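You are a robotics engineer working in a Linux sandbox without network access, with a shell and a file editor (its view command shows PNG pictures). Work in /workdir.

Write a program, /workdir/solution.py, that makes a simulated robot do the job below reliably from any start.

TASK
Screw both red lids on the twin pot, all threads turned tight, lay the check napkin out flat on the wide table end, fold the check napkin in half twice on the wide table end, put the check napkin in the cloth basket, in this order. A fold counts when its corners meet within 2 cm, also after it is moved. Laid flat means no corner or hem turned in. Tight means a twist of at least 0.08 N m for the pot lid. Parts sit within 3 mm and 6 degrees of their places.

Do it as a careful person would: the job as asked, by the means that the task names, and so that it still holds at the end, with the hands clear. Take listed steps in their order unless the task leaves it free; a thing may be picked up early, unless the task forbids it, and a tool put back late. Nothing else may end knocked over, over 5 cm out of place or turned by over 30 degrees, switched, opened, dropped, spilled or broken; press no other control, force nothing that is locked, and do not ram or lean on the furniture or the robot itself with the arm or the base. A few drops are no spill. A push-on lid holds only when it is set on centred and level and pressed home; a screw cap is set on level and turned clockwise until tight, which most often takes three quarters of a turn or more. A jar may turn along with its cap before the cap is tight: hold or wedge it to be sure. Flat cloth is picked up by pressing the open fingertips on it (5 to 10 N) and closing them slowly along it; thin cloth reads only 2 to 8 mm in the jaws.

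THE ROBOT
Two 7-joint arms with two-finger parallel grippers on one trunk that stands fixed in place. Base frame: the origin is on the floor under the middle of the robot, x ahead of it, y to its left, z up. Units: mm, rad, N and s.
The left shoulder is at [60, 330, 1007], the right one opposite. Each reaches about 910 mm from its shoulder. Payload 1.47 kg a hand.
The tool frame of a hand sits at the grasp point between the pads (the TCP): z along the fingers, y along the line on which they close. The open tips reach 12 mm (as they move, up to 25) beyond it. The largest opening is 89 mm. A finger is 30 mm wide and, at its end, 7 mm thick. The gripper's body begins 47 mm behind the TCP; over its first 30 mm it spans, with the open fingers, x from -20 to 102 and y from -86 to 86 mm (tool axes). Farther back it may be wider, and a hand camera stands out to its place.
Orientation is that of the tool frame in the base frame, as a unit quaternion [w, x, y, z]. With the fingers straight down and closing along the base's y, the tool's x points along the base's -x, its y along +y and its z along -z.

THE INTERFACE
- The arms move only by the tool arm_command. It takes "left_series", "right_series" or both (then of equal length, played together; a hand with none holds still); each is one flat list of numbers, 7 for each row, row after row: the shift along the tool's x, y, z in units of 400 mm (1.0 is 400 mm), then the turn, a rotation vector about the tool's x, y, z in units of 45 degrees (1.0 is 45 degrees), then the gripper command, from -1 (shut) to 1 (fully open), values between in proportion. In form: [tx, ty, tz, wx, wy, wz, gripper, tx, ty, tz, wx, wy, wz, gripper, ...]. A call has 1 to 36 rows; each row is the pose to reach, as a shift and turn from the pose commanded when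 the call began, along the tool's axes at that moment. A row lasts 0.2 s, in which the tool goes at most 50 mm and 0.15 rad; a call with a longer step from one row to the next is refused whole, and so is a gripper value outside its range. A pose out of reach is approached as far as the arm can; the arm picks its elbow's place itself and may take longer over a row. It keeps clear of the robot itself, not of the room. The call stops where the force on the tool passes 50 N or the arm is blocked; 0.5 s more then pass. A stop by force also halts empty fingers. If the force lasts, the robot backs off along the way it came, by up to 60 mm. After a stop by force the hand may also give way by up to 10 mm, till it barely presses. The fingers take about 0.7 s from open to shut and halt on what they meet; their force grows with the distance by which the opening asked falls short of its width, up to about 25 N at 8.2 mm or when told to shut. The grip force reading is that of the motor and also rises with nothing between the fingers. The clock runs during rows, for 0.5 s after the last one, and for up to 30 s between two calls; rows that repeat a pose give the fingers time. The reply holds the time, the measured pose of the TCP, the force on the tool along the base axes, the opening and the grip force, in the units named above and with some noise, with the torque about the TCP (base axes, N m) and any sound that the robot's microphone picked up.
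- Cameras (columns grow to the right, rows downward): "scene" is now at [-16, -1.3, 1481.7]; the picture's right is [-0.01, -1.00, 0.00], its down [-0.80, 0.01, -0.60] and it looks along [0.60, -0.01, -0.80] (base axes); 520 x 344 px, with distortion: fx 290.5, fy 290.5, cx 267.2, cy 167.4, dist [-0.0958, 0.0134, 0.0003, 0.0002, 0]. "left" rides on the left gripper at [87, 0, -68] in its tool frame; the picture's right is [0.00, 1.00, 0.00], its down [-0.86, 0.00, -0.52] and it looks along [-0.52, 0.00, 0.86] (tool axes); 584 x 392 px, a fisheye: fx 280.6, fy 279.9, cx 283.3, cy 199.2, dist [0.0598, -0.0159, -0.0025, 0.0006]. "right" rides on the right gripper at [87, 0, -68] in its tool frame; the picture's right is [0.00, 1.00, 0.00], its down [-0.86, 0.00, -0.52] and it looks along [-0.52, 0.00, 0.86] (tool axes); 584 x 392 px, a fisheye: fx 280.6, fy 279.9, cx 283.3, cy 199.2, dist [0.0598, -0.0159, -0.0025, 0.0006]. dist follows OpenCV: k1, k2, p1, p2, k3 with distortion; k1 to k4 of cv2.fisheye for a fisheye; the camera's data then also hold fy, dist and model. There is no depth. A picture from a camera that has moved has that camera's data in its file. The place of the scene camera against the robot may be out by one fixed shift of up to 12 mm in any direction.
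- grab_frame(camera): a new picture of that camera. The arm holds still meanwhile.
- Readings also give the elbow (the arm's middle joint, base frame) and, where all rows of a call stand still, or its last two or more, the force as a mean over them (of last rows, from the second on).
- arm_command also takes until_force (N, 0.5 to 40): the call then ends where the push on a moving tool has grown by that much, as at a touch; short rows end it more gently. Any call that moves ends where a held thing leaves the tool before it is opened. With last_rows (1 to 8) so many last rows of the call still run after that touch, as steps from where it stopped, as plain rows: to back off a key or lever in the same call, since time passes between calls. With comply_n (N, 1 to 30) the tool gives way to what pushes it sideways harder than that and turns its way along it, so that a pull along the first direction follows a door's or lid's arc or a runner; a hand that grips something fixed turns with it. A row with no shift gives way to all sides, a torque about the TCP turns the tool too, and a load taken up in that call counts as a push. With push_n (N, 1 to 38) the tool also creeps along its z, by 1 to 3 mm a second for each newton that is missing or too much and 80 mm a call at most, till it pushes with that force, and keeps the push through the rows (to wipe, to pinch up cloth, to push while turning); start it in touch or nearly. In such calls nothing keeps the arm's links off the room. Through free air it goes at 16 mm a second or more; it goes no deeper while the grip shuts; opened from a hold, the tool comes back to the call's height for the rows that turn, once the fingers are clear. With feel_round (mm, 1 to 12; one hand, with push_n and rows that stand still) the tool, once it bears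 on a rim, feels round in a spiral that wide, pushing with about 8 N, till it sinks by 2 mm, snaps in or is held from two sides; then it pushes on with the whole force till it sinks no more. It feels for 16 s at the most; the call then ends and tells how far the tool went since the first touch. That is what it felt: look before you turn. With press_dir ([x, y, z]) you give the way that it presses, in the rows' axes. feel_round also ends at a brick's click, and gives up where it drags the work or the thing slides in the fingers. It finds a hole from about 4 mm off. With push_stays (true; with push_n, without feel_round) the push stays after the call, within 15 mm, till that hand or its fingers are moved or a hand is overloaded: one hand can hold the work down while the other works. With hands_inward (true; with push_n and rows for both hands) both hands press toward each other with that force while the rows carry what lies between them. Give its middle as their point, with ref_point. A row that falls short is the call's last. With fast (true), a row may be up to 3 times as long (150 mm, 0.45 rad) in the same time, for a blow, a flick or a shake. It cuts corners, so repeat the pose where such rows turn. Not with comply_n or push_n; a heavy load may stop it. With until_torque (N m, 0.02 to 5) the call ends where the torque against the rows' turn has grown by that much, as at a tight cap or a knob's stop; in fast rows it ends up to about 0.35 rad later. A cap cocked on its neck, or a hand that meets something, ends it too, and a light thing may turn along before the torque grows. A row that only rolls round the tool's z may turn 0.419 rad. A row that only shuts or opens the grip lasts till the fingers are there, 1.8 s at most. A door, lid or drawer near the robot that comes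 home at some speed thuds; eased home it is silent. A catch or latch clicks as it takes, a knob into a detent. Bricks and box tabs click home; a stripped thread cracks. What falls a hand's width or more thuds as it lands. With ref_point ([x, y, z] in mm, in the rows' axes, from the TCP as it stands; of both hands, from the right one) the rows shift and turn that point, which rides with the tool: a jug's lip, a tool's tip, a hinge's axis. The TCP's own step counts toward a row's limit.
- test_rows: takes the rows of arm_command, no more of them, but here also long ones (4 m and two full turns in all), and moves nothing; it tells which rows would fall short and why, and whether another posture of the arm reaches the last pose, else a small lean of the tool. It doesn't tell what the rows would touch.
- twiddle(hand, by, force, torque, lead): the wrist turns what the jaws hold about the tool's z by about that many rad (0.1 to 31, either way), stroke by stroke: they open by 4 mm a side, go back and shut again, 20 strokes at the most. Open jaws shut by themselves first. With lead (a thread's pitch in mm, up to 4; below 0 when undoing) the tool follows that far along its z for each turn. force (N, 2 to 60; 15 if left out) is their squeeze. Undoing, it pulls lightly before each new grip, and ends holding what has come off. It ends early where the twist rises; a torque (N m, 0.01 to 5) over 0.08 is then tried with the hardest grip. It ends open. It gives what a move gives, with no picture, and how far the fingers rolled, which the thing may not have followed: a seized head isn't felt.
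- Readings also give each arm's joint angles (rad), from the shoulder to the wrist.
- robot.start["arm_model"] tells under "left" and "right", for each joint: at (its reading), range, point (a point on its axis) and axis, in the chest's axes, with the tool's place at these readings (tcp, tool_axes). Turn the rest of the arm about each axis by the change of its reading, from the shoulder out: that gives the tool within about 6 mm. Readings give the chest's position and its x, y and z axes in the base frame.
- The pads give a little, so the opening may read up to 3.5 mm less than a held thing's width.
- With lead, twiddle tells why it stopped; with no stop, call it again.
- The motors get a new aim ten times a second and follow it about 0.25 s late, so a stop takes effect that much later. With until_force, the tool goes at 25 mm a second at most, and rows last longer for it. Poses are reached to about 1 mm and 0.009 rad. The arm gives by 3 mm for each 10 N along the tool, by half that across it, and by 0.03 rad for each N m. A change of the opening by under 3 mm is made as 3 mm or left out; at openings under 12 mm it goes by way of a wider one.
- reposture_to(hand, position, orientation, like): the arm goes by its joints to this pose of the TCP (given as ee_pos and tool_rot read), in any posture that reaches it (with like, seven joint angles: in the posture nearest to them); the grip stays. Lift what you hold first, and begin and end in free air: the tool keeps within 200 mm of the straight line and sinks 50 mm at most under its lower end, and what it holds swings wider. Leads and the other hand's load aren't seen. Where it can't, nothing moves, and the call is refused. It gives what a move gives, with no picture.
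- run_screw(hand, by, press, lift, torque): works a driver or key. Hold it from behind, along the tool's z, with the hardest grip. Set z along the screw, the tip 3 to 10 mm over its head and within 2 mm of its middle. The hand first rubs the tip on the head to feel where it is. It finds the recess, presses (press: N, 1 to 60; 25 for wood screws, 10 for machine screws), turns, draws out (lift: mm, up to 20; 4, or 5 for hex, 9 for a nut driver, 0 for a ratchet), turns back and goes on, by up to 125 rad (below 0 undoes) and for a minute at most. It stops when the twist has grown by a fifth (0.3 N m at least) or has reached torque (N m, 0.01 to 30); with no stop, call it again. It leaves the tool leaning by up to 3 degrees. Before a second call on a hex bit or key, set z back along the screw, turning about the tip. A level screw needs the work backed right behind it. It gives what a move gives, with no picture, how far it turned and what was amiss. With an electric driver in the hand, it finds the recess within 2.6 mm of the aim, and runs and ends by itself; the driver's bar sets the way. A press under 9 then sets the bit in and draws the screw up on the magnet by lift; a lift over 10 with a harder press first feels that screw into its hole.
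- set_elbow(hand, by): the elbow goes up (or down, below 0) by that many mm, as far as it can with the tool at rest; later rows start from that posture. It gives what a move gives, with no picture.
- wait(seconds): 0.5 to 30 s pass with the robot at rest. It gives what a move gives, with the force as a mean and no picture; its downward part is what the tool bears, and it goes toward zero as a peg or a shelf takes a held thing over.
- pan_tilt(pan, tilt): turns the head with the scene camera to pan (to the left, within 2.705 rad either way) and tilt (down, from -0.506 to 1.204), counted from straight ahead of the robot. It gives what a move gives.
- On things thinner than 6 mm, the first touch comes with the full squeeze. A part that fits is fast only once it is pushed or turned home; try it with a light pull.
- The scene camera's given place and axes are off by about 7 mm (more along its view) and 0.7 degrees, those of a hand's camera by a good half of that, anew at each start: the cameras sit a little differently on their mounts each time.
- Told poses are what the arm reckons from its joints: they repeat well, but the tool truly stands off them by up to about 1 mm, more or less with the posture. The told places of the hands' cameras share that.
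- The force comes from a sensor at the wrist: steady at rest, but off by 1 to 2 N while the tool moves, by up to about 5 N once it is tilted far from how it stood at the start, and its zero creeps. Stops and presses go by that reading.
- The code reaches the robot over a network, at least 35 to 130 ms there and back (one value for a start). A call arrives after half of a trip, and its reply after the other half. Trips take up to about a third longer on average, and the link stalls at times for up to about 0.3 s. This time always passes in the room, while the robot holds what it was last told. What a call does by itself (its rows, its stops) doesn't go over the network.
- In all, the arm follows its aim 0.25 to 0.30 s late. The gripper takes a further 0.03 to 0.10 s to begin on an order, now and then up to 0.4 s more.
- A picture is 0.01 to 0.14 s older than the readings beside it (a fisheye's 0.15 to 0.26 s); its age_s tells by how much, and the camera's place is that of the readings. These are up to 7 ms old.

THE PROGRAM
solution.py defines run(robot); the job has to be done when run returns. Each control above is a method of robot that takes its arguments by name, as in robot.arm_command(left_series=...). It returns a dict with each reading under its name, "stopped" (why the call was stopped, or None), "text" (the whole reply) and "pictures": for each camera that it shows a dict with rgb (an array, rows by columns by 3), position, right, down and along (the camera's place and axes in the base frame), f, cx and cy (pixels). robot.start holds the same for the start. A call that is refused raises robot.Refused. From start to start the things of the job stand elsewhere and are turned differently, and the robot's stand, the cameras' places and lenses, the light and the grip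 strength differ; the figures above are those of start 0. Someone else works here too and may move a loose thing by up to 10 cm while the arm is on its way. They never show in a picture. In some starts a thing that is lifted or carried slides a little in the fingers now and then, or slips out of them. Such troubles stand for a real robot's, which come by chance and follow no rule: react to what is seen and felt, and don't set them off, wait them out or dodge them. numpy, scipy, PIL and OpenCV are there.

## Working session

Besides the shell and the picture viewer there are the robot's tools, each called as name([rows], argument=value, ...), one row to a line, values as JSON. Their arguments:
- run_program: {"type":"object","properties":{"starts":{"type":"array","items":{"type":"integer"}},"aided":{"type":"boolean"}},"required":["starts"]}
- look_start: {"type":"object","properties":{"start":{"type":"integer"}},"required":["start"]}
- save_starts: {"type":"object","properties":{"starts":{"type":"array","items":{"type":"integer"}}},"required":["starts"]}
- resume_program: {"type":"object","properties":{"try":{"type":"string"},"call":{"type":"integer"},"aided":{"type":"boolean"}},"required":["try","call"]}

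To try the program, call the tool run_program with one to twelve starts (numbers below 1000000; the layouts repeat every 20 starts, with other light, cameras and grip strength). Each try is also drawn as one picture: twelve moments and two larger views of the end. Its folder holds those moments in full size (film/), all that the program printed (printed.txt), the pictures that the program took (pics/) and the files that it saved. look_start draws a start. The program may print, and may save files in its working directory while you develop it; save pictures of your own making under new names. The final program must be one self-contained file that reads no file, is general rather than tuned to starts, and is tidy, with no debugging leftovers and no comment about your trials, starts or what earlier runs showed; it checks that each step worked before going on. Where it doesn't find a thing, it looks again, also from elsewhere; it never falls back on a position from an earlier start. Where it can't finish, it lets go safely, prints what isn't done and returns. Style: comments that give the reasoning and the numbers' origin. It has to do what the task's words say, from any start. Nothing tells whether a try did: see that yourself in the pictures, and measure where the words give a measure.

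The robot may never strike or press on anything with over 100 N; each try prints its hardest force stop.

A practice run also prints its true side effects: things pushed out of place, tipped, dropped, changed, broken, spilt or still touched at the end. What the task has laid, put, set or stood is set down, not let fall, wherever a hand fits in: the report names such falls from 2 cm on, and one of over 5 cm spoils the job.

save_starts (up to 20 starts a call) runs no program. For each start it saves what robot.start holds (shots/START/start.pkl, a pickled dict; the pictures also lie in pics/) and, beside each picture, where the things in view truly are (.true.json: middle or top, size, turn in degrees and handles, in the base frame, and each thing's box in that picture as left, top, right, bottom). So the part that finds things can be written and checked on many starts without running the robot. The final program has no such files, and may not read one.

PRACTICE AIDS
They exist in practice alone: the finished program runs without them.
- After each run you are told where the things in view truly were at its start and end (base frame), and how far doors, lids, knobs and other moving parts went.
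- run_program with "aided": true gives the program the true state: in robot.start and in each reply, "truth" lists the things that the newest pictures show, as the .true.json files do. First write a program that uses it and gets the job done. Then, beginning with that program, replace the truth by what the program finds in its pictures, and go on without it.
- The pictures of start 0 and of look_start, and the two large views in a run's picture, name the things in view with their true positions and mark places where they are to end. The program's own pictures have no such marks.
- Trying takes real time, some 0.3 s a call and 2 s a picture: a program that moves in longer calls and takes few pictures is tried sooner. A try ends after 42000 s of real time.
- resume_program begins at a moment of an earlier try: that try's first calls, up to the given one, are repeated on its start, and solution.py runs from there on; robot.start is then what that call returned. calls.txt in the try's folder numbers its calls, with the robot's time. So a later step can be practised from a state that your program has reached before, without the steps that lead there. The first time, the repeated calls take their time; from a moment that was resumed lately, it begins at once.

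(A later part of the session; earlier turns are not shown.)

run_program(starts=[160,161,162,163,164,165,166,167,168,169,170,171], aided=true)

```text
start 160: the program ran to its end; ended at 433 s after 189 calls; force stops 0; side effects: none; picture: runs/096_start160/film.png
truly, at the start (base frame, mm): twin pot middle [602.0, -281.0, 759.0], turned -98.0 degrees; pot lid middle [504.0, -222.0, 731.0], turned -98.0 degrees; pot lid middle [491.0, -311.0, 731.0], turned -98.0 degrees; check napkin middle [581.0, 20.0, 739.0], its own corners [[518.0, 74.0, 724.0], [560.0, -60.0, 731.0], [533.0, -91.0, 738.0], [625.0, 94.0, 721.0]], 30% lying open; wide table end top [565.0, 0.0, 720.0], turned 90.0 degrees; cloth basket top [538.0, 342.0, 724.0], turned -94.0 degrees; pot tray middle [547.0, -274.0, 726.0], turned -98.0 degrees; cloth basket middle [538.0, 342.0, 737.0], turned -94.0 degrees
truly, at the end (base frame, mm): twin pot middle [617.0, -291.0, 759.0], turned -91.0 degrees; pot lid middle [618.0, -250.0, 790.0], turned -67.0 degrees; pot lid middle [616.0, -332.0, 790.0], turned -91.0 degrees; check napkin middle [536.0, 378.0, 726.0], its own corners [[596.0, 274.0, 730.0], [592.0, 276.0, 730.0], [591.0, 273.0, 733.0], [596.0, 276.0, 729.0]], 26% lying open; wide table end top [565.0, 0.0, 720.0], turned 90.0 degrees; cloth basket top [542.0, 379.0, 724.0], turned -92.0 degrees; cloth basket middle [542.0, 379.0, 737.0], turned -92.0 degrees; dish cloth middle [481.0, -601.0, 723.0], its own corners [[544.0, -657.0, 721.0], [545.0, -650.0, 723.0], [542.0, -650.0, 724.0], [539.0, -655.0, 725.0]], 27% lying open; pot tray middle [558.0, -290.0, 726.0], turned -91.0 degrees; food container middle [660.0, -590.0, 746.0], turned 94.0 degrees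; pastry brush middle [695.0, 540.0, 726.0], turned -94.0 degrees
done
real 1005

start 161: the program ran to its end; ended at 760 s after 309 calls; force stops 0; side effects: none; picture: runs/096_start161/film.png
truly, at the start (base frame, mm): twin pot middle [733.0, -419.0, 759.0], turned -90.0 degrees; pot lid middle [627.0, -375.0, 731.0], turned -90.0 degrees; pot lid middle [628.0, -465.0, 731.0], turned -90.0 degrees; check napkin middle [731.0, -79.0, 739.0], its own corners [[668.0, -26.0, 724.0], [710.0, -160.0, 731.0], [683.0, -190.0, 738.0], [775.0, -6.0, 721.0]], 30% lying open; wide table end top [715.0, -100.0, 720.0], turned 90.0 degrees; cloth basket top [667.0, 238.0, 724.0], turned -89.0 degrees; pot tray middle [678.0, -420.0, 726.0], turned -90.0 degrees; cloth basket middle [667.0, 238.0, 737.0], turned -89.0 degrees
truly, at the end (base frame, mm): twin pot middle [739.0, -420.0, 759.0], turned -92.0 degrees; pot lid middle [740.0, -379.0, 790.0], turned -91.0 degrees; pot lid middle [737.0, -461.0, 790.0], turned -92.0 degrees; check napkin middle [663.0, 261.0, 726.0], its own corners [[728.0, 162.0, 726.0], [730.0, 163.0, 729.0], [725.0, 162.0, 737.0], [723.0, 161.0, 726.0]], 25% lying open; wide table end top [715.0, -100.0, 720.0], turned 90.0 degrees; cloth basket top [666.0, 262.0, 724.0], turned -90.0 degrees; pot tray middle [681.0, -420.0, 726.0], turned -90.0 degrees; cloth basket middle [666.0, 262.0, 737.0], turned -90.0 degrees
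done
real 2158

start 162: the program ran to its end; ended at 1038 s after 395 calls; force stops 0; side effects: none; picture: runs/096_start162/film.png
truly, at the start (base frame, mm): twin pot middle [538.0, -239.0, 759.0], turned -95.0 degrees; pot lid middle [438.0, -185.0, 731.0], turned -95.0 degrees; pot lid middle [429.0, -274.0, 731.0], turned -95.0 degrees; check napkin middle [531.0, 70.0, 739.0], its own corners [[468.0, 124.0, 724.0], [510.0, -10.0, 731.0], [483.0, -41.0, 738.0], [575.0, 144.0, 721.0]], 30% lying open; wide table end top [515.0, 50.0, 720.0], turned 90.0 degrees; cloth basket top [478.0, 393.0, 724.0], turned -101.0 degrees; pot tray middle [483.0, -234.0, 726.0], turned -95.0 degrees; cloth basket middle [478.0, 393.0, 737.0], turned -101.0 degrees
truly, at the end (base frame, mm): twin pot middle [551.0, -253.0, 759.0], turned -90.0 degrees; pot lid middle [552.0, -212.0, 790.0], turned -89.0 degrees; pot lid middle [551.0, -294.0, 790.0], turned -91.0 degrees; check napkin middle [537.0, 54.0, 731.0], its own corners [[491.0, 108.0, 734.0], [478.0, 161.0, 725.0], [647.0, 94.0, 721.0], [453.0, 15.0, 721.0]], 29% lying open; wide table end top [515.0, 50.0, 720.0], turned 90.0 degrees; cloth basket top [484.0, 432.0, 724.0], turned -99.0 degrees; dish cloth middle [431.0, -551.0, 723.0], its own corners [[494.0, -607.0, 721.0], [495.0, -600.0, 723.0], [492.0, -600.0, 724.0], [489.0, -605.0, 725.0]], 27% lying open; pot tray middle [495.0, -256.0, 726.0], turned -88.0 degrees; food container middle [610.0, -540.0, 746.0], turned 94.0 degrees; pastry wrapper middle [858.0, 161.0, 726.0], its own corners [[861.0, 133.0, 729.0], [885.0, 165.0, 726.0], [856.0, 189.0, 724.0], [830.0, 157.0, 724.0]], 100% lying open; wide bowl middle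 [862.0, 173.0, 761.0], turned 90.0 degrees; pastry wrapper middle [864.0, 144.0, 726.0], its own corners [[885.0, 135.0, 727.0], [866.0, 172.0, 724.0], [842.0, 152.0, 724.0], [861.0, 119.0, 739.0]], 100% lying open; pastry wrapper middle [862.0, 164.0, 730.0], its own corners [[891.0, 154.0, 732.0], [875.0, 190.0, 728.0], [836.0, 177.0, 726.0], [853.0, 134.0, 730.0]], 100% lying open; cloth basket middle [484.0, 432.0, 737.0], turned -99.0 degrees; pastry wrapper middle [866.0, 153.0, 729.0], its own corners [[894.0, 136.0, 735.0], [887.0, 175.0, 728.0], [839.0, 169.0, 725.0], [843.0, 131.0, 729.0]], 100% lying open; pastry wrapper middle [862.0, 168.0, 729.0], its own corners [[887.0, 151.0, 731.0], [884.0, 194.0, 726.0], [839.0, 182.0, 726.0], [837.0, 143.0, 726.0]], 100% lying open
napkin: the napkin is not in the fingers
napkin: the napkin is not in the fingers
napkin: found no long hem
TIME UP
real 3361

start 163: the program ran to its end; ended at 445 s after 193 calls; force stops 0; side effects: none; picture: runs/096_start163/film.png
truly, at the start (base frame, mm): twin pot middle [687.0, -292.0, 759.0], turned -94.0 degrees; pot lid middle [586.0, -240.0, 731.0], turned -94.0 degrees; pot lid middle [579.0, -330.0, 731.0], turned -94.0 degrees; check napkin middle [681.0, 21.0, 739.0], its own corners [[618.0, 74.0, 724.0], [660.0, -60.0, 731.0], [633.0, -90.0, 738.0], [725.0, 94.0, 721.0]], 30% lying open; wide table end top [665.0, 0.0, 720.0], turned 90.0 degrees; cloth basket top [609.0, 397.0, 724.0], turned -94.0 degrees; dish cloth middle [581.0, -601.0, 723.0], its own corners [[644.0, -657.0, 721.0], [645.0, -650.0, 723.0], [642.0, -650.0, 724.0], [639.0, -655.0, 725.0]], 27% lying open; food container middle [760.0, -590.0, 746.0], turned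 94.0 degrees; cloth basket middle [609.0, 397.0, 737.0], turned -94.0 degrees
truly, at the end (base frame, mm): twin pot middle [694.0, -291.0, 759.0], turned -95.0 degrees; pot lid middle [697.0, -250.0, 790.0], turned -93.0 degrees; pot lid middle [690.0, -332.0, 790.0], turned -95.0 degrees; check napkin middle [603.0, 399.0, 726.0], its own corners [[658.0, 295.0, 726.0], [659.0, 294.0, 727.0], [658.0, 293.0, 729.0], [658.0, 295.0, 725.0]], 26% lying open; wide table end top [665.0, 0.0, 720.0], turned 90.0 degrees; cloth basket top [609.0, 397.0, 724.0], turned -94.0 degrees; cloth basket middle [609.0, 397.0, 737.0], turned -94.0 degrees; dish cloth middle [581.0, -601.0, 723.0], its own corners [[644.0, -657.0, 721.0], [645.0, -650.0, 723.0], [642.0, -650.0, 724.0], [639.0, -655.0, 725.0]], 27% lying open; pot tray middle [635.0, -288.0, 726.0], turned -94.0 degrees
done
real 1015

start 164: the program ran to its end; ended at 460 s after 185 calls; force stops 0; side effects: none; picture: runs/096_start164/film.png
truly, at the start (base frame, mm): twin pot middle [580.0, -205.0, 759.0], turned -86.0 degrees; pot lid middle [472.0, -168.0, 731.0], turned -86.0 degrees; pot lid middle [479.0, -258.0, 731.0], turned -86.0 degrees; check napkin middle [581.0, 120.0, 739.0], its own corners [[518.0, 174.0, 724.0], [560.0, 40.0, 731.0], [533.0, 9.0, 738.0], [625.0, 194.0, 721.0]], 30% lying open; wide table end top [565.0, 100.0, 720.0], turned 90.0 degrees; cloth basket top [519.0, 438.0, 724.0], turned -85.0 degrees; pot tray middle [525.0, -209.0, 726.0], turned -86.0 degrees; cloth basket middle [519.0, 438.0, 737.0], turned -85.0 degrees
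truly, at the end (base frame, mm): twin pot middle [584.0, -208.0, 759.0], turned -87.0 degrees; pot lid middle [582.0, -167.0, 790.0], turned -86.0 degrees; pot lid middle [587.0, -249.0, 790.0], turned -87.0 degrees; check napkin middle [508.0, 475.0, 726.0], its own corners [[578.0, 377.0, 731.0], [574.0, 379.0, 732.0], [572.0, 376.0, 733.0], [575.0, 378.0, 730.0]], 25% lying open; wide table end top [565.0, 100.0, 720.0], turned 90.0 degrees; cloth basket top [515.0, 475.0, 724.0], turned -87.0 degrees; dish cloth middle [481.0, -501.0, 723.0], its own corners [[544.0, -557.0, 721.0], [545.0, -550.0, 723.0], [542.0, -550.0, 724.0], [539.0, -555.0, 725.0]], 27% lying open; cloth basket middle [515.0, 475.0, 737.0], turned -87.0 degrees; pot tray middle [528.0, -213.0, 726.0], turned -86.0 degrees; food container middle [660.0, -490.0, 746.0], turned 94.0 degrees
done
real 1033

start 165: the program ran to its end; ended at 670 s after 271 calls; force stops 0; side effects: none; picture: runs/096_start165/film.png
truly, at the start (base frame, mm): twin pot middle [594.0, -239.0, 759.0], turned -90.0 degrees; pot lid middle [489.0, -194.0, 731.0], turned -90.0 degrees; pot lid middle [489.0, -284.0, 731.0], turned -90.0 degrees; check napkin middle [581.0, 70.0, 739.0], its own corners [[518.0, 124.0, 724.0], [560.0, -10.0, 731.0], [533.0, -41.0, 738.0], [625.0, 144.0, 721.0]], 30% lying open; wide table end top [565.0, 50.0, 720.0], turned 90.0 degrees; cloth basket top [500.0, 425.0, 724.0], turned -94.0 degrees; pot tray middle [539.0, -239.0, 726.0], turned -90.0 degrees; cloth basket middle [500.0, 425.0, 737.0], turned -94.0 degrees
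truly, at the end (base frame, mm): twin pot middle [599.0, -239.0, 759.0], turned -94.0 degrees; pot lid middle [601.0, -198.0, 790.0], turned -92.0 degrees; pot lid middle [596.0, -280.0, 790.0], turned -94.0 degrees; check napkin middle [499.0, 442.0, 726.0], its own corners [[561.0, 344.0, 726.0], [558.0, 344.0, 727.0], [559.0, 341.0, 740.0], [562.0, 343.0, 725.0]], 26% lying open; wide table end top [565.0, 50.0, 720.0], turned 90.0 degrees; cloth basket top [502.0, 444.0, 724.0], turned -93.0 degrees; cloth basket middle [502.0, 444.0, 737.0], turned -93.0 degrees; dish cloth middle [481.0, -551.0, 723.0], its own corners [[544.0, -607.0, 721.0], [545.0, -600.0, 723.0], [542.0, -600.0, 724.0], [539.0, -605.0, 725.0]], 27% lying open; pot tray middle [541.0, -239.0, 726.0], turned -90.0 degrees; food container middle [660.0, -540.0, 746.0], turned 94.0 degrees
done
real 1803

start 166: the program ran to its end; ended at 1094 s after 427 calls; force stops 0; side effects: none; picture: runs/096_start166/film.png
truly, at the start (base frame, mm): twin pot middle [631.0, -406.0, 759.0], turned -96.0 degrees; pot lid middle [531.0, -349.0, 731.0], turned -96.0 degrees; pot lid middle [521.0, -439.0, 731.0], turned -96.0 degrees; check napkin middle [631.0, -80.0, 739.0], its own corners [[568.0, -26.0, 724.0], [610.0, -160.0, 731.0], [583.0, -190.0, 738.0], [675.0, -6.0, 721.0]], 30% lying open; wide table end top [615.0, -100.0, 720.0], turned 90.0 degrees; cloth basket top [566.0, 297.0, 724.0], turned -86.0 degrees; pot tray middle [576.0, -400.0, 726.0], turned -96.0 degrees; cloth basket middle [566.0, 297.0, 737.0], turned -86.0 degrees
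truly, at the end (base frame, mm): twin pot middle [635.0, -406.0, 759.0], turned -98.0 degrees; pot lid middle [641.0, -366.0, 790.0], turned -97.0 degrees; pot lid middle [630.0, -447.0, 790.0], turned -98.0 degrees; check napkin middle [510.0, -55.0, 715.0], its own corners [[634.0, 158.0, 721.0], [629.0, -252.0, 721.0], [417.0, -264.0, 680.0], [409.0, 128.0, 680.0]], 79% lying open; wide table end top [615.0, -100.0, 720.0], turned 90.0 degrees; cloth basket top [566.0, 297.0, 724.0], turned -86.0 degrees; pot tray middle [578.0, -400.0, 726.0], turned -97.0 degrees; cloth basket middle [566.0, 297.0, 737.0], turned -86.0 degrees
napkin: the far hand holds the upper layer only
napkin: found no long hem
TIME UP
real 3409

start 167: the program ran to its end; ended at 427 s after 186 calls; force stops 0; side effects: none; picture: runs/096_start167/film.png
truly, at the start (base frame, mm): twin pot middle [690.0, -310.0, 759.0], turned -90.0 degrees; pot lid middle [585.0, -265.0, 731.0], turned -90.0 degrees; pot lid middle [585.0, -355.0, 731.0], turned -90.0 degrees; check napkin middle [681.0, 21.0, 739.0], its own corners [[618.0, 74.0, 724.0], [660.0, -60.0, 731.0], [633.0, -90.0, 738.0], [725.0, 94.0, 721.0]], 30% lying open; wide table end top [665.0, 0.0, 720.0], turned 90.0 degrees; cloth basket top [643.0, 409.0, 724.0], turned -89.0 degrees; dish cloth middle [581.0, -601.0, 723.0], its own corners [[644.0, -657.0, 721.0], [645.0, -650.0, 723.0], [642.0, -650.0, 724.0], [639.0, -655.0, 725.0]], 27% lying open; cloth basket middle [643.0, 409.0, 737.0], turned -89.0 degrees; food container middle [760.0, -590.0, 746.0], turned 94.0 degrees
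truly, at the end (base frame, mm): twin pot middle [695.0, -310.0, 759.0], turned -91.0 degrees; pot lid middle [696.0, -269.0, 790.0], turned -91.0 degrees; pot lid middle [695.0, -351.0, 790.0], turned -91.0 degrees; check napkin middle [634.0, 409.0, 726.0], its own corners [[697.0, 309.0, 728.0], [701.0, 311.0, 729.0], [698.0, 309.0, 734.0], [698.0, 310.0, 728.0]], 26% lying open; wide table end top [665.0, 0.0, 720.0], turned 90.0 degrees; cloth basket top [643.0, 409.0, 724.0], turned -89.0 degrees; dish cloth middle [581.0, -601.0, 723.0], its own corners [[644.0, -657.0, 721.0], [645.0, -650.0, 723.0], [642.0, -650.0, 724.0], [639.0, -655.0, 725.0]], 27% lying open; cloth basket middle [643.0, 409.0, 737.0], turned -89.0 degrees; pot tray middle [637.0, -310.0, 726.0], turned -90.0 degrees
done
real 980

start 168: the program ran to its end; ended at 1036 s after 406 calls; force stops 0; side effects: none; picture: runs/096_start168/film.png
truly, at the start (base frame, mm): twin pot middle [583.0, -296.0, 759.0], turned -85.0 degrees; pot lid middle [474.0, -259.0, 731.0], turned -85.0 degrees; pot lid middle [481.0, -349.0, 731.0], turned -85.0 degrees; check napkin middle [581.0, 20.0, 739.0], its own corners [[518.0, 74.0, 724.0], [560.0, -60.0, 731.0], [533.0, -91.0, 738.0], [625.0, 94.0, 721.0]], 30% lying open; wide table end top [565.0, 0.0, 720.0], turned 90.0 degrees; cloth basket top [515.0, 438.0, 724.0], turned -93.0 degrees; cloth basket middle [515.0, 438.0, 737.0], turned -93.0 degrees; pot tray middle [528.0, -300.0, 726.0], turned -85.0 degrees; pastry brush middle [695.0, 540.0, 726.0], turned -94.0 degrees
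truly, at the end (base frame, mm): twin pot middle [586.0, -295.0, 759.0], turned -87.0 degrees; pot lid middle [583.0, -254.0, 790.0], turned -86.0 degrees; pot lid middle [588.0, -336.0, 790.0], turned -87.0 degrees; check napkin middle [513.0, 438.0, 727.0], its own corners [[581.0, 339.0, 730.0], [565.0, 338.0, 727.0], [573.0, 338.0, 729.0], [571.0, 348.0, 740.0]], 26% lying open; wide table end top [565.0, 0.0, 720.0], turned 90.0 degrees; cloth basket top [515.0, 438.0, 724.0], turned -93.0 degrees; cloth basket middle [515.0, 438.0, 737.0], turned -93.0 degrees; dish cloth middle [481.0, -601.0, 723.0], its own corners [[544.0, -657.0, 721.0], [545.0, -650.0, 723.0], [542.0, -650.0, 724.0], [539.0, -655.0, 725.0]], 27% lying open; pot tray middle [530.0, -300.0, 726.0], turned -86.0 degrees; food container middle [660.0, -590.0, 746.0], turned 94.0 degrees; pastry brush middle [695.0, 540.0, 726.0], turned -94.0 degrees
napkin: found no long hem
napkin: the napkin is not in the fingers
done
real 3104

start 169: the program ran to its end; ended at 666 s after 263 calls; force stops 0; side effects: none; picture: runs/096_start169/film.png
truly, at the start (base frame, mm): twin pot middle [683.0, -279.0, 759.0], turned -107.0 degrees; pot lid middle [595.0, -206.0, 731.0], turned -107.0 degrees; pot lid middle [569.0, -292.0, 731.0], turned -107.0 degrees; check napkin middle [681.0, 71.0, 739.0], its own corners [[618.0, 124.0, 724.0], [660.0, -10.0, 731.0], [633.0, -40.0, 738.0], [725.0, 144.0, 721.0]], 30% lying open; wide table end top [665.0, 50.0, 720.0], turned 90.0 degrees; cloth basket top [616.0, 481.0, 724.0], turned -97.0 degrees
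truly, at the end (base frame, mm): twin pot middle [688.0, -277.0, 759.0], turned -109.0 degrees; pot lid middle [701.0, -238.0, 790.0], turned -82.0 degrees; pot lid middle [675.0, -316.0, 790.0], turned -109.0 degrees; check napkin middle [609.0, 479.0, 726.0], its own corners [[661.0, 371.0, 732.0], [658.0, 374.0, 732.0], [658.0, 370.0, 733.0], [661.0, 375.0, 731.0]], 26% lying open; wide table end top [665.0, 50.0, 720.0], turned 90.0 degrees; cloth basket top [616.0, 481.0, 724.0], turned -97.0 degrees; dish cloth middle [581.0, -551.0, 723.0], its own corners [[644.0, -607.0, 721.0], [645.0, -600.0, 723.0], [642.0, -600.0, 724.0], [639.0, -605.0, 725.0]], 27% lying open; cloth basket middle [616.0, 481.0, 737.0], turned -97.0 degrees; pot tray middle [633.0, -263.0, 726.0], turned -107.0 degrees
napkin: the far hand holds the upper layer only
done
real 1605

start 170: the program ran to its end; ended at 602 s after 254 calls; force stops 0; side effects: none; picture: runs/096_start170/film.png
truly, at the start (base frame, mm): twin pot middle [587.0, -313.0, 759.0], turned -79.0 degrees; pot lid middle [475.0, -290.0, 731.0], turned -79.0 degrees; pot lid middle [493.0, -378.0, 731.0], turned -79.0 degrees; check napkin middle [581.0, 20.0, 739.0], its own corners [[518.0, 74.0, 724.0], [560.0, -60.0, 731.0], [533.0, -91.0, 738.0], [625.0, 94.0, 721.0]], 30% lying open; wide table end top [565.0, 0.0, 720.0], turned 90.0 degrees; cloth basket top [530.0, 392.0, 724.0], turned -89.0 degrees; cloth basket middle [530.0, 392.0, 737.0], turned -89.0 degrees; pot tray middle [533.0, -324.0, 726.0], turned -79.0 degrees
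truly, at the end (base frame, mm): twin pot middle [591.0, -313.0, 759.0], turned -80.0 degrees; pot lid middle [583.0, -273.0, 790.0], turned -82.0 degrees; pot lid middle [598.0, -354.0, 790.0], turned -80.0 degrees; check napkin middle [528.0, 390.0, 726.0], its own corners [[589.0, 292.0, 731.0], [590.0, 291.0, 734.0], [587.0, 289.0, 739.0], [591.0, 294.0, 731.0]], 26% lying open; wide table end top [565.0, 0.0, 720.0], turned 90.0 degrees; cloth basket top [530.0, 392.0, 724.0], turned -89.0 degrees; cloth basket middle [530.0, 392.0, 737.0], turned -89.0 degrees; dish cloth middle [481.0, -601.0, 723.0], its own corners [[544.0, -657.0, 721.0], [545.0, -650.0, 723.0], [542.0, -650.0, 724.0], [539.0, -655.0, 725.0]], 27% lying open; pot tray middle [535.0, -324.0, 726.0], turned -79.0 degrees; food container middle [660.0, -590.0, 746.0], turned 94.0 degrees; pastry brush middle [695.0, 540.0, 726.0], turned -94.0 degrees
done
real 1576

start 171: the program ran to its end; ended at 855 s after 344 calls; force stops 0; side effects: none; picture: runs/096_start171/film.png
truly, at the start (base frame, mm): twin pot middle [638.0, -283.0, 759.0], turned -86.0 degrees; pot lid middle [531.0, -244.0, 731.0], turned -86.0 degrees; pot lid middle [536.0, -334.0, 731.0], turned -86.0 degrees; check napkin middle [631.0, 20.0, 739.0], its own corners [[568.0, 74.0, 724.0], [610.0, -60.0, 731.0], [583.0, -91.0, 738.0], [675.0, 94.0, 721.0]], 30% lying open; wide table end top [615.0, 0.0, 720.0], turned 90.0 degrees; cloth basket top [590.0, 350.0, 724.0], turned -92.0 degrees; cloth basket middle [590.0, 350.0, 737.0], turned -92.0 degrees; pot tray middle [583.0, -286.0, 726.0], turned -86.0 degrees
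truly, at the end (base frame, mm): twin pot middle [643.0, -295.0, 759.0], turned -87.0 degrees; pot lid middle [641.0, -254.0, 790.0], turned -86.0 degrees; pot lid middle [645.0, -336.0, 790.0], turned -87.0 degrees; check napkin middle [588.0, 384.0, 726.0], its own corners [[653.0, 284.0, 727.0], [651.0, 283.0, 728.0], [650.0, 282.0, 731.0], [651.0, 284.0, 726.0]], 26% lying open; wide table end top [615.0, 0.0, 720.0], turned 90.0 degrees; cloth basket top [593.0, 385.0, 724.0], turned -90.0 degrees; cloth basket middle [593.0, 385.0, 737.0], turned -90.0 degrees; dish cloth middle [531.0, -601.0, 723.0], its own corners [[594.0, -657.0, 721.0], [595.0, -650.0, 723.0], [592.0, -650.0, 724.0], [589.0, -655.0, 725.0]], 27% lying open; pot tray middle [587.0, -300.0, 726.0], turned -85.0 degrees
napkin: after the second fold the corners lie some 25 mm apart
done
real 2212
```

```bash
cd /workdir; ls runs | tail -15; wc -l src/*; cat dev/top.sh; cat dev/step.sh
```

```text
095_start153
095_start154
095_start157
096_start160
096_start161
096_start162
096_start163
096_start164
096_start165
096_start166
096_start167
096_start168
096_start169
096_start170
096_start171
   69 src/10_head.py
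  188 src/20_camera.py
  255 src/30_body.py
  108 src/35_survey.py
  137 src/40_lidvision.py
  162 src/45_lids.py
  164 src/50_napvision.py
  396 src/60_spread.py
  152 src/70_fold.py
   77 src/80_basket.py
   66 src/90_main.py
 1774 total
#!/bin/bash
# top.sh RUN: step outline
awk '/^#/{n=$1} /^>>/{printf "%s%s ",$2,n} /^HANG/{printf "[%s %s %s] ",$2,$3,$4} /^FLAT|^PLAN/{s=$0; gsub(/, /,",",s); printf "\n  %s ",s} /^OPEN/{printf "%s ",$2} /^PRINT/{printf "\n   !! %s %s\n",n,substr($0,7,90)} /^SEEN/{match($0,/sides.*/); s=substr($0,RSTART+6); gsub(/, /,",",s); printf "\n  {%s} ",s} /^MEAS/{match($0,/\]\] .*/); s=substr($0,RSTART+3); gsub(/, /,",",s); printf "\n  M %s ",s} /^TRUE/{s=substr($0,6); gsub(/, /,",",s); sub(/ \[[0-9.,]*\] top/," top",s); printf "T %s ",s}' /workdir/runs/$1/log.txt | sed -E 's/(\.[0-9])[0-9]{6,}/\1/g; s/ strip [0-9]{3}\.[0-9]//; s/ packet [0-9]{3}\.[0-9]//; s/take_long_hem/LONG/g; s/catch_lowest/catch/g; s/swap_to_flap/swap/g; s/take_near_hem/NEAR/g; s/lay_back#[0-9]*//g'; echo
#!/bin/bash
# step.sh RUN STEP NTH LINES : log lines of the NTH occurrence of a step (joints and forces dropped unless J=1)
awk -v s="$2" -v k="${3:-1}" '$1==">>"&&$2==s{n++} n>=k&&/^#/{print}' /workdir/runs/$1/log.txt | grep -v " pic \|reposture" | head -${4:-8} | sed 's/ tz[-0-9.]*//g; s/ t=[0-9.]*//; s/{[^}]*}//; s/ top[0-9]*//; s/ l\[0,0\]//g; s/ e[0-5]\.[0-9]//g' | { [ -n "$F" ] && cat || sed 's/ F\[[^]]*\]//g'; } | { [ -n "$J" ] && cat || sed 's/ j=\[[^]]*\]//g'; } | sed 's/  */ /g' | awk '{ i=index($0,"|"); if(i){ t=substr($0,i); if(t==last) $0=substr($0,1,i-1); last=t }; print }' | cut -c1-260
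```

```bash
cd /workdir; cat src/90_main.py 2>/dev/null || ls src; cat dev/full.py
```

```text
# ---------------------------------------------------------------- the job

ROUNDS = 6
# The task allows 20 mm between the corners; the rest is for what the pictures don't tell.
STRIP_LIMIT, PACKET_LIMIT = 15.0, 13.0


def find_layout(body):
    """The table as the head sees it, else as a hand does. The head ends looking at the table."""
    layout = Layout()
    body.park(*SIDE)
    body.robot.pan_tilt(pan=0.0, tilt=0.92)
    for camera in ("scene", *SIDE):
        with suppress(Setback):
            view = (View(body.picture(camera)) if camera == "scene"
                    else body.look_at(camera, above((600, 0), 0), 480, lean=24, alone=True))
            layout.survey(view, (620, 0), (380, 850))
            return layout
    raise Setback("the table with the tray and the basket is not in view")


def require(what, error, limit):
    if error > limit:
        raise Setback(f"{what} the corners lie some {error:.0f} mm apart")


def stow_napkin(body, layout, slack):
    """One round from spreading to the basket, with every result measured."""
    fold_lengthwise(body, layout, spread(body, layout))
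    strip = measure(body, layout.spot(NEAR_HEM + SHORT / 4))
    require("after the first fold", strip_error(strip), STRIP_LIMIT + slack)
    fold_crosswise(body, layout, strip)
    packet = measure(body, layout.spot(NEAR_HEM + SHORT / 4, 70))
    require("after the second fold", packet_error(packet), PACKET_LIMIT + slack)
    packet = measure(body, put_in_basket(body, layout, packet), BASKET_FLOOR + 2)
    if min(depth_in(layout.basket, corner) for corner in packet) < -5:
        raise Setback("the napkin doesn't lie inside the basket")
    require("in the basket", packet_error(packet), PACKET_LIMIT + 3 + slack)


def do_napkin(body, layout):
    overview(body, layout)
    make_room(body, layout)
    for done in range(ROUNDS):
        try:
            # Each round is a little less strict, since a near miss is likelier to count than not.
            return stow_napkin(body, layout, slack=1.5 * done)
        except Setback as setback:
            recover(body, layout, setback)
    raise Setback("no round came out right")


def run(robot):
    body, undone = Body(robot), ["screwing the lids on", "folding the napkin into the basket"]
    try:
        layout = find_layout(body)
        for step in (screw_lids, do_napkin):
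            step(body, layout)
            undone.pop(0)
        print("done")
    except Setback as setback:
        print(f"not done: {'; '.join(undone)} ({setback})")
    with suppress(Setback):
        body.park(*SIDE)
class TimeUp(BaseException): pass
CAP=1000
_ov2=overview
def overview(b,L):
    if b.readings['clock']>CAP: raise TimeUp
    return _ov2(b,L)
_fl=find_layout
def find_layout(b):
    L=_fl(b)
    if FORCE_TURN(L): L.bad_face=1; log('FORCED TURN')
    return L
FORCE_TURN=lambda L: False
_run=run
def run(robot):
    f=robot.pan_tilt
    def g(**k): _N[0]+=1; return f(**k)
    robot.pan_tilt=g
    try: _run(robot)
    except TimeUp: print('TIME UP')
    print('real',round(_time.time()-_T0))
```

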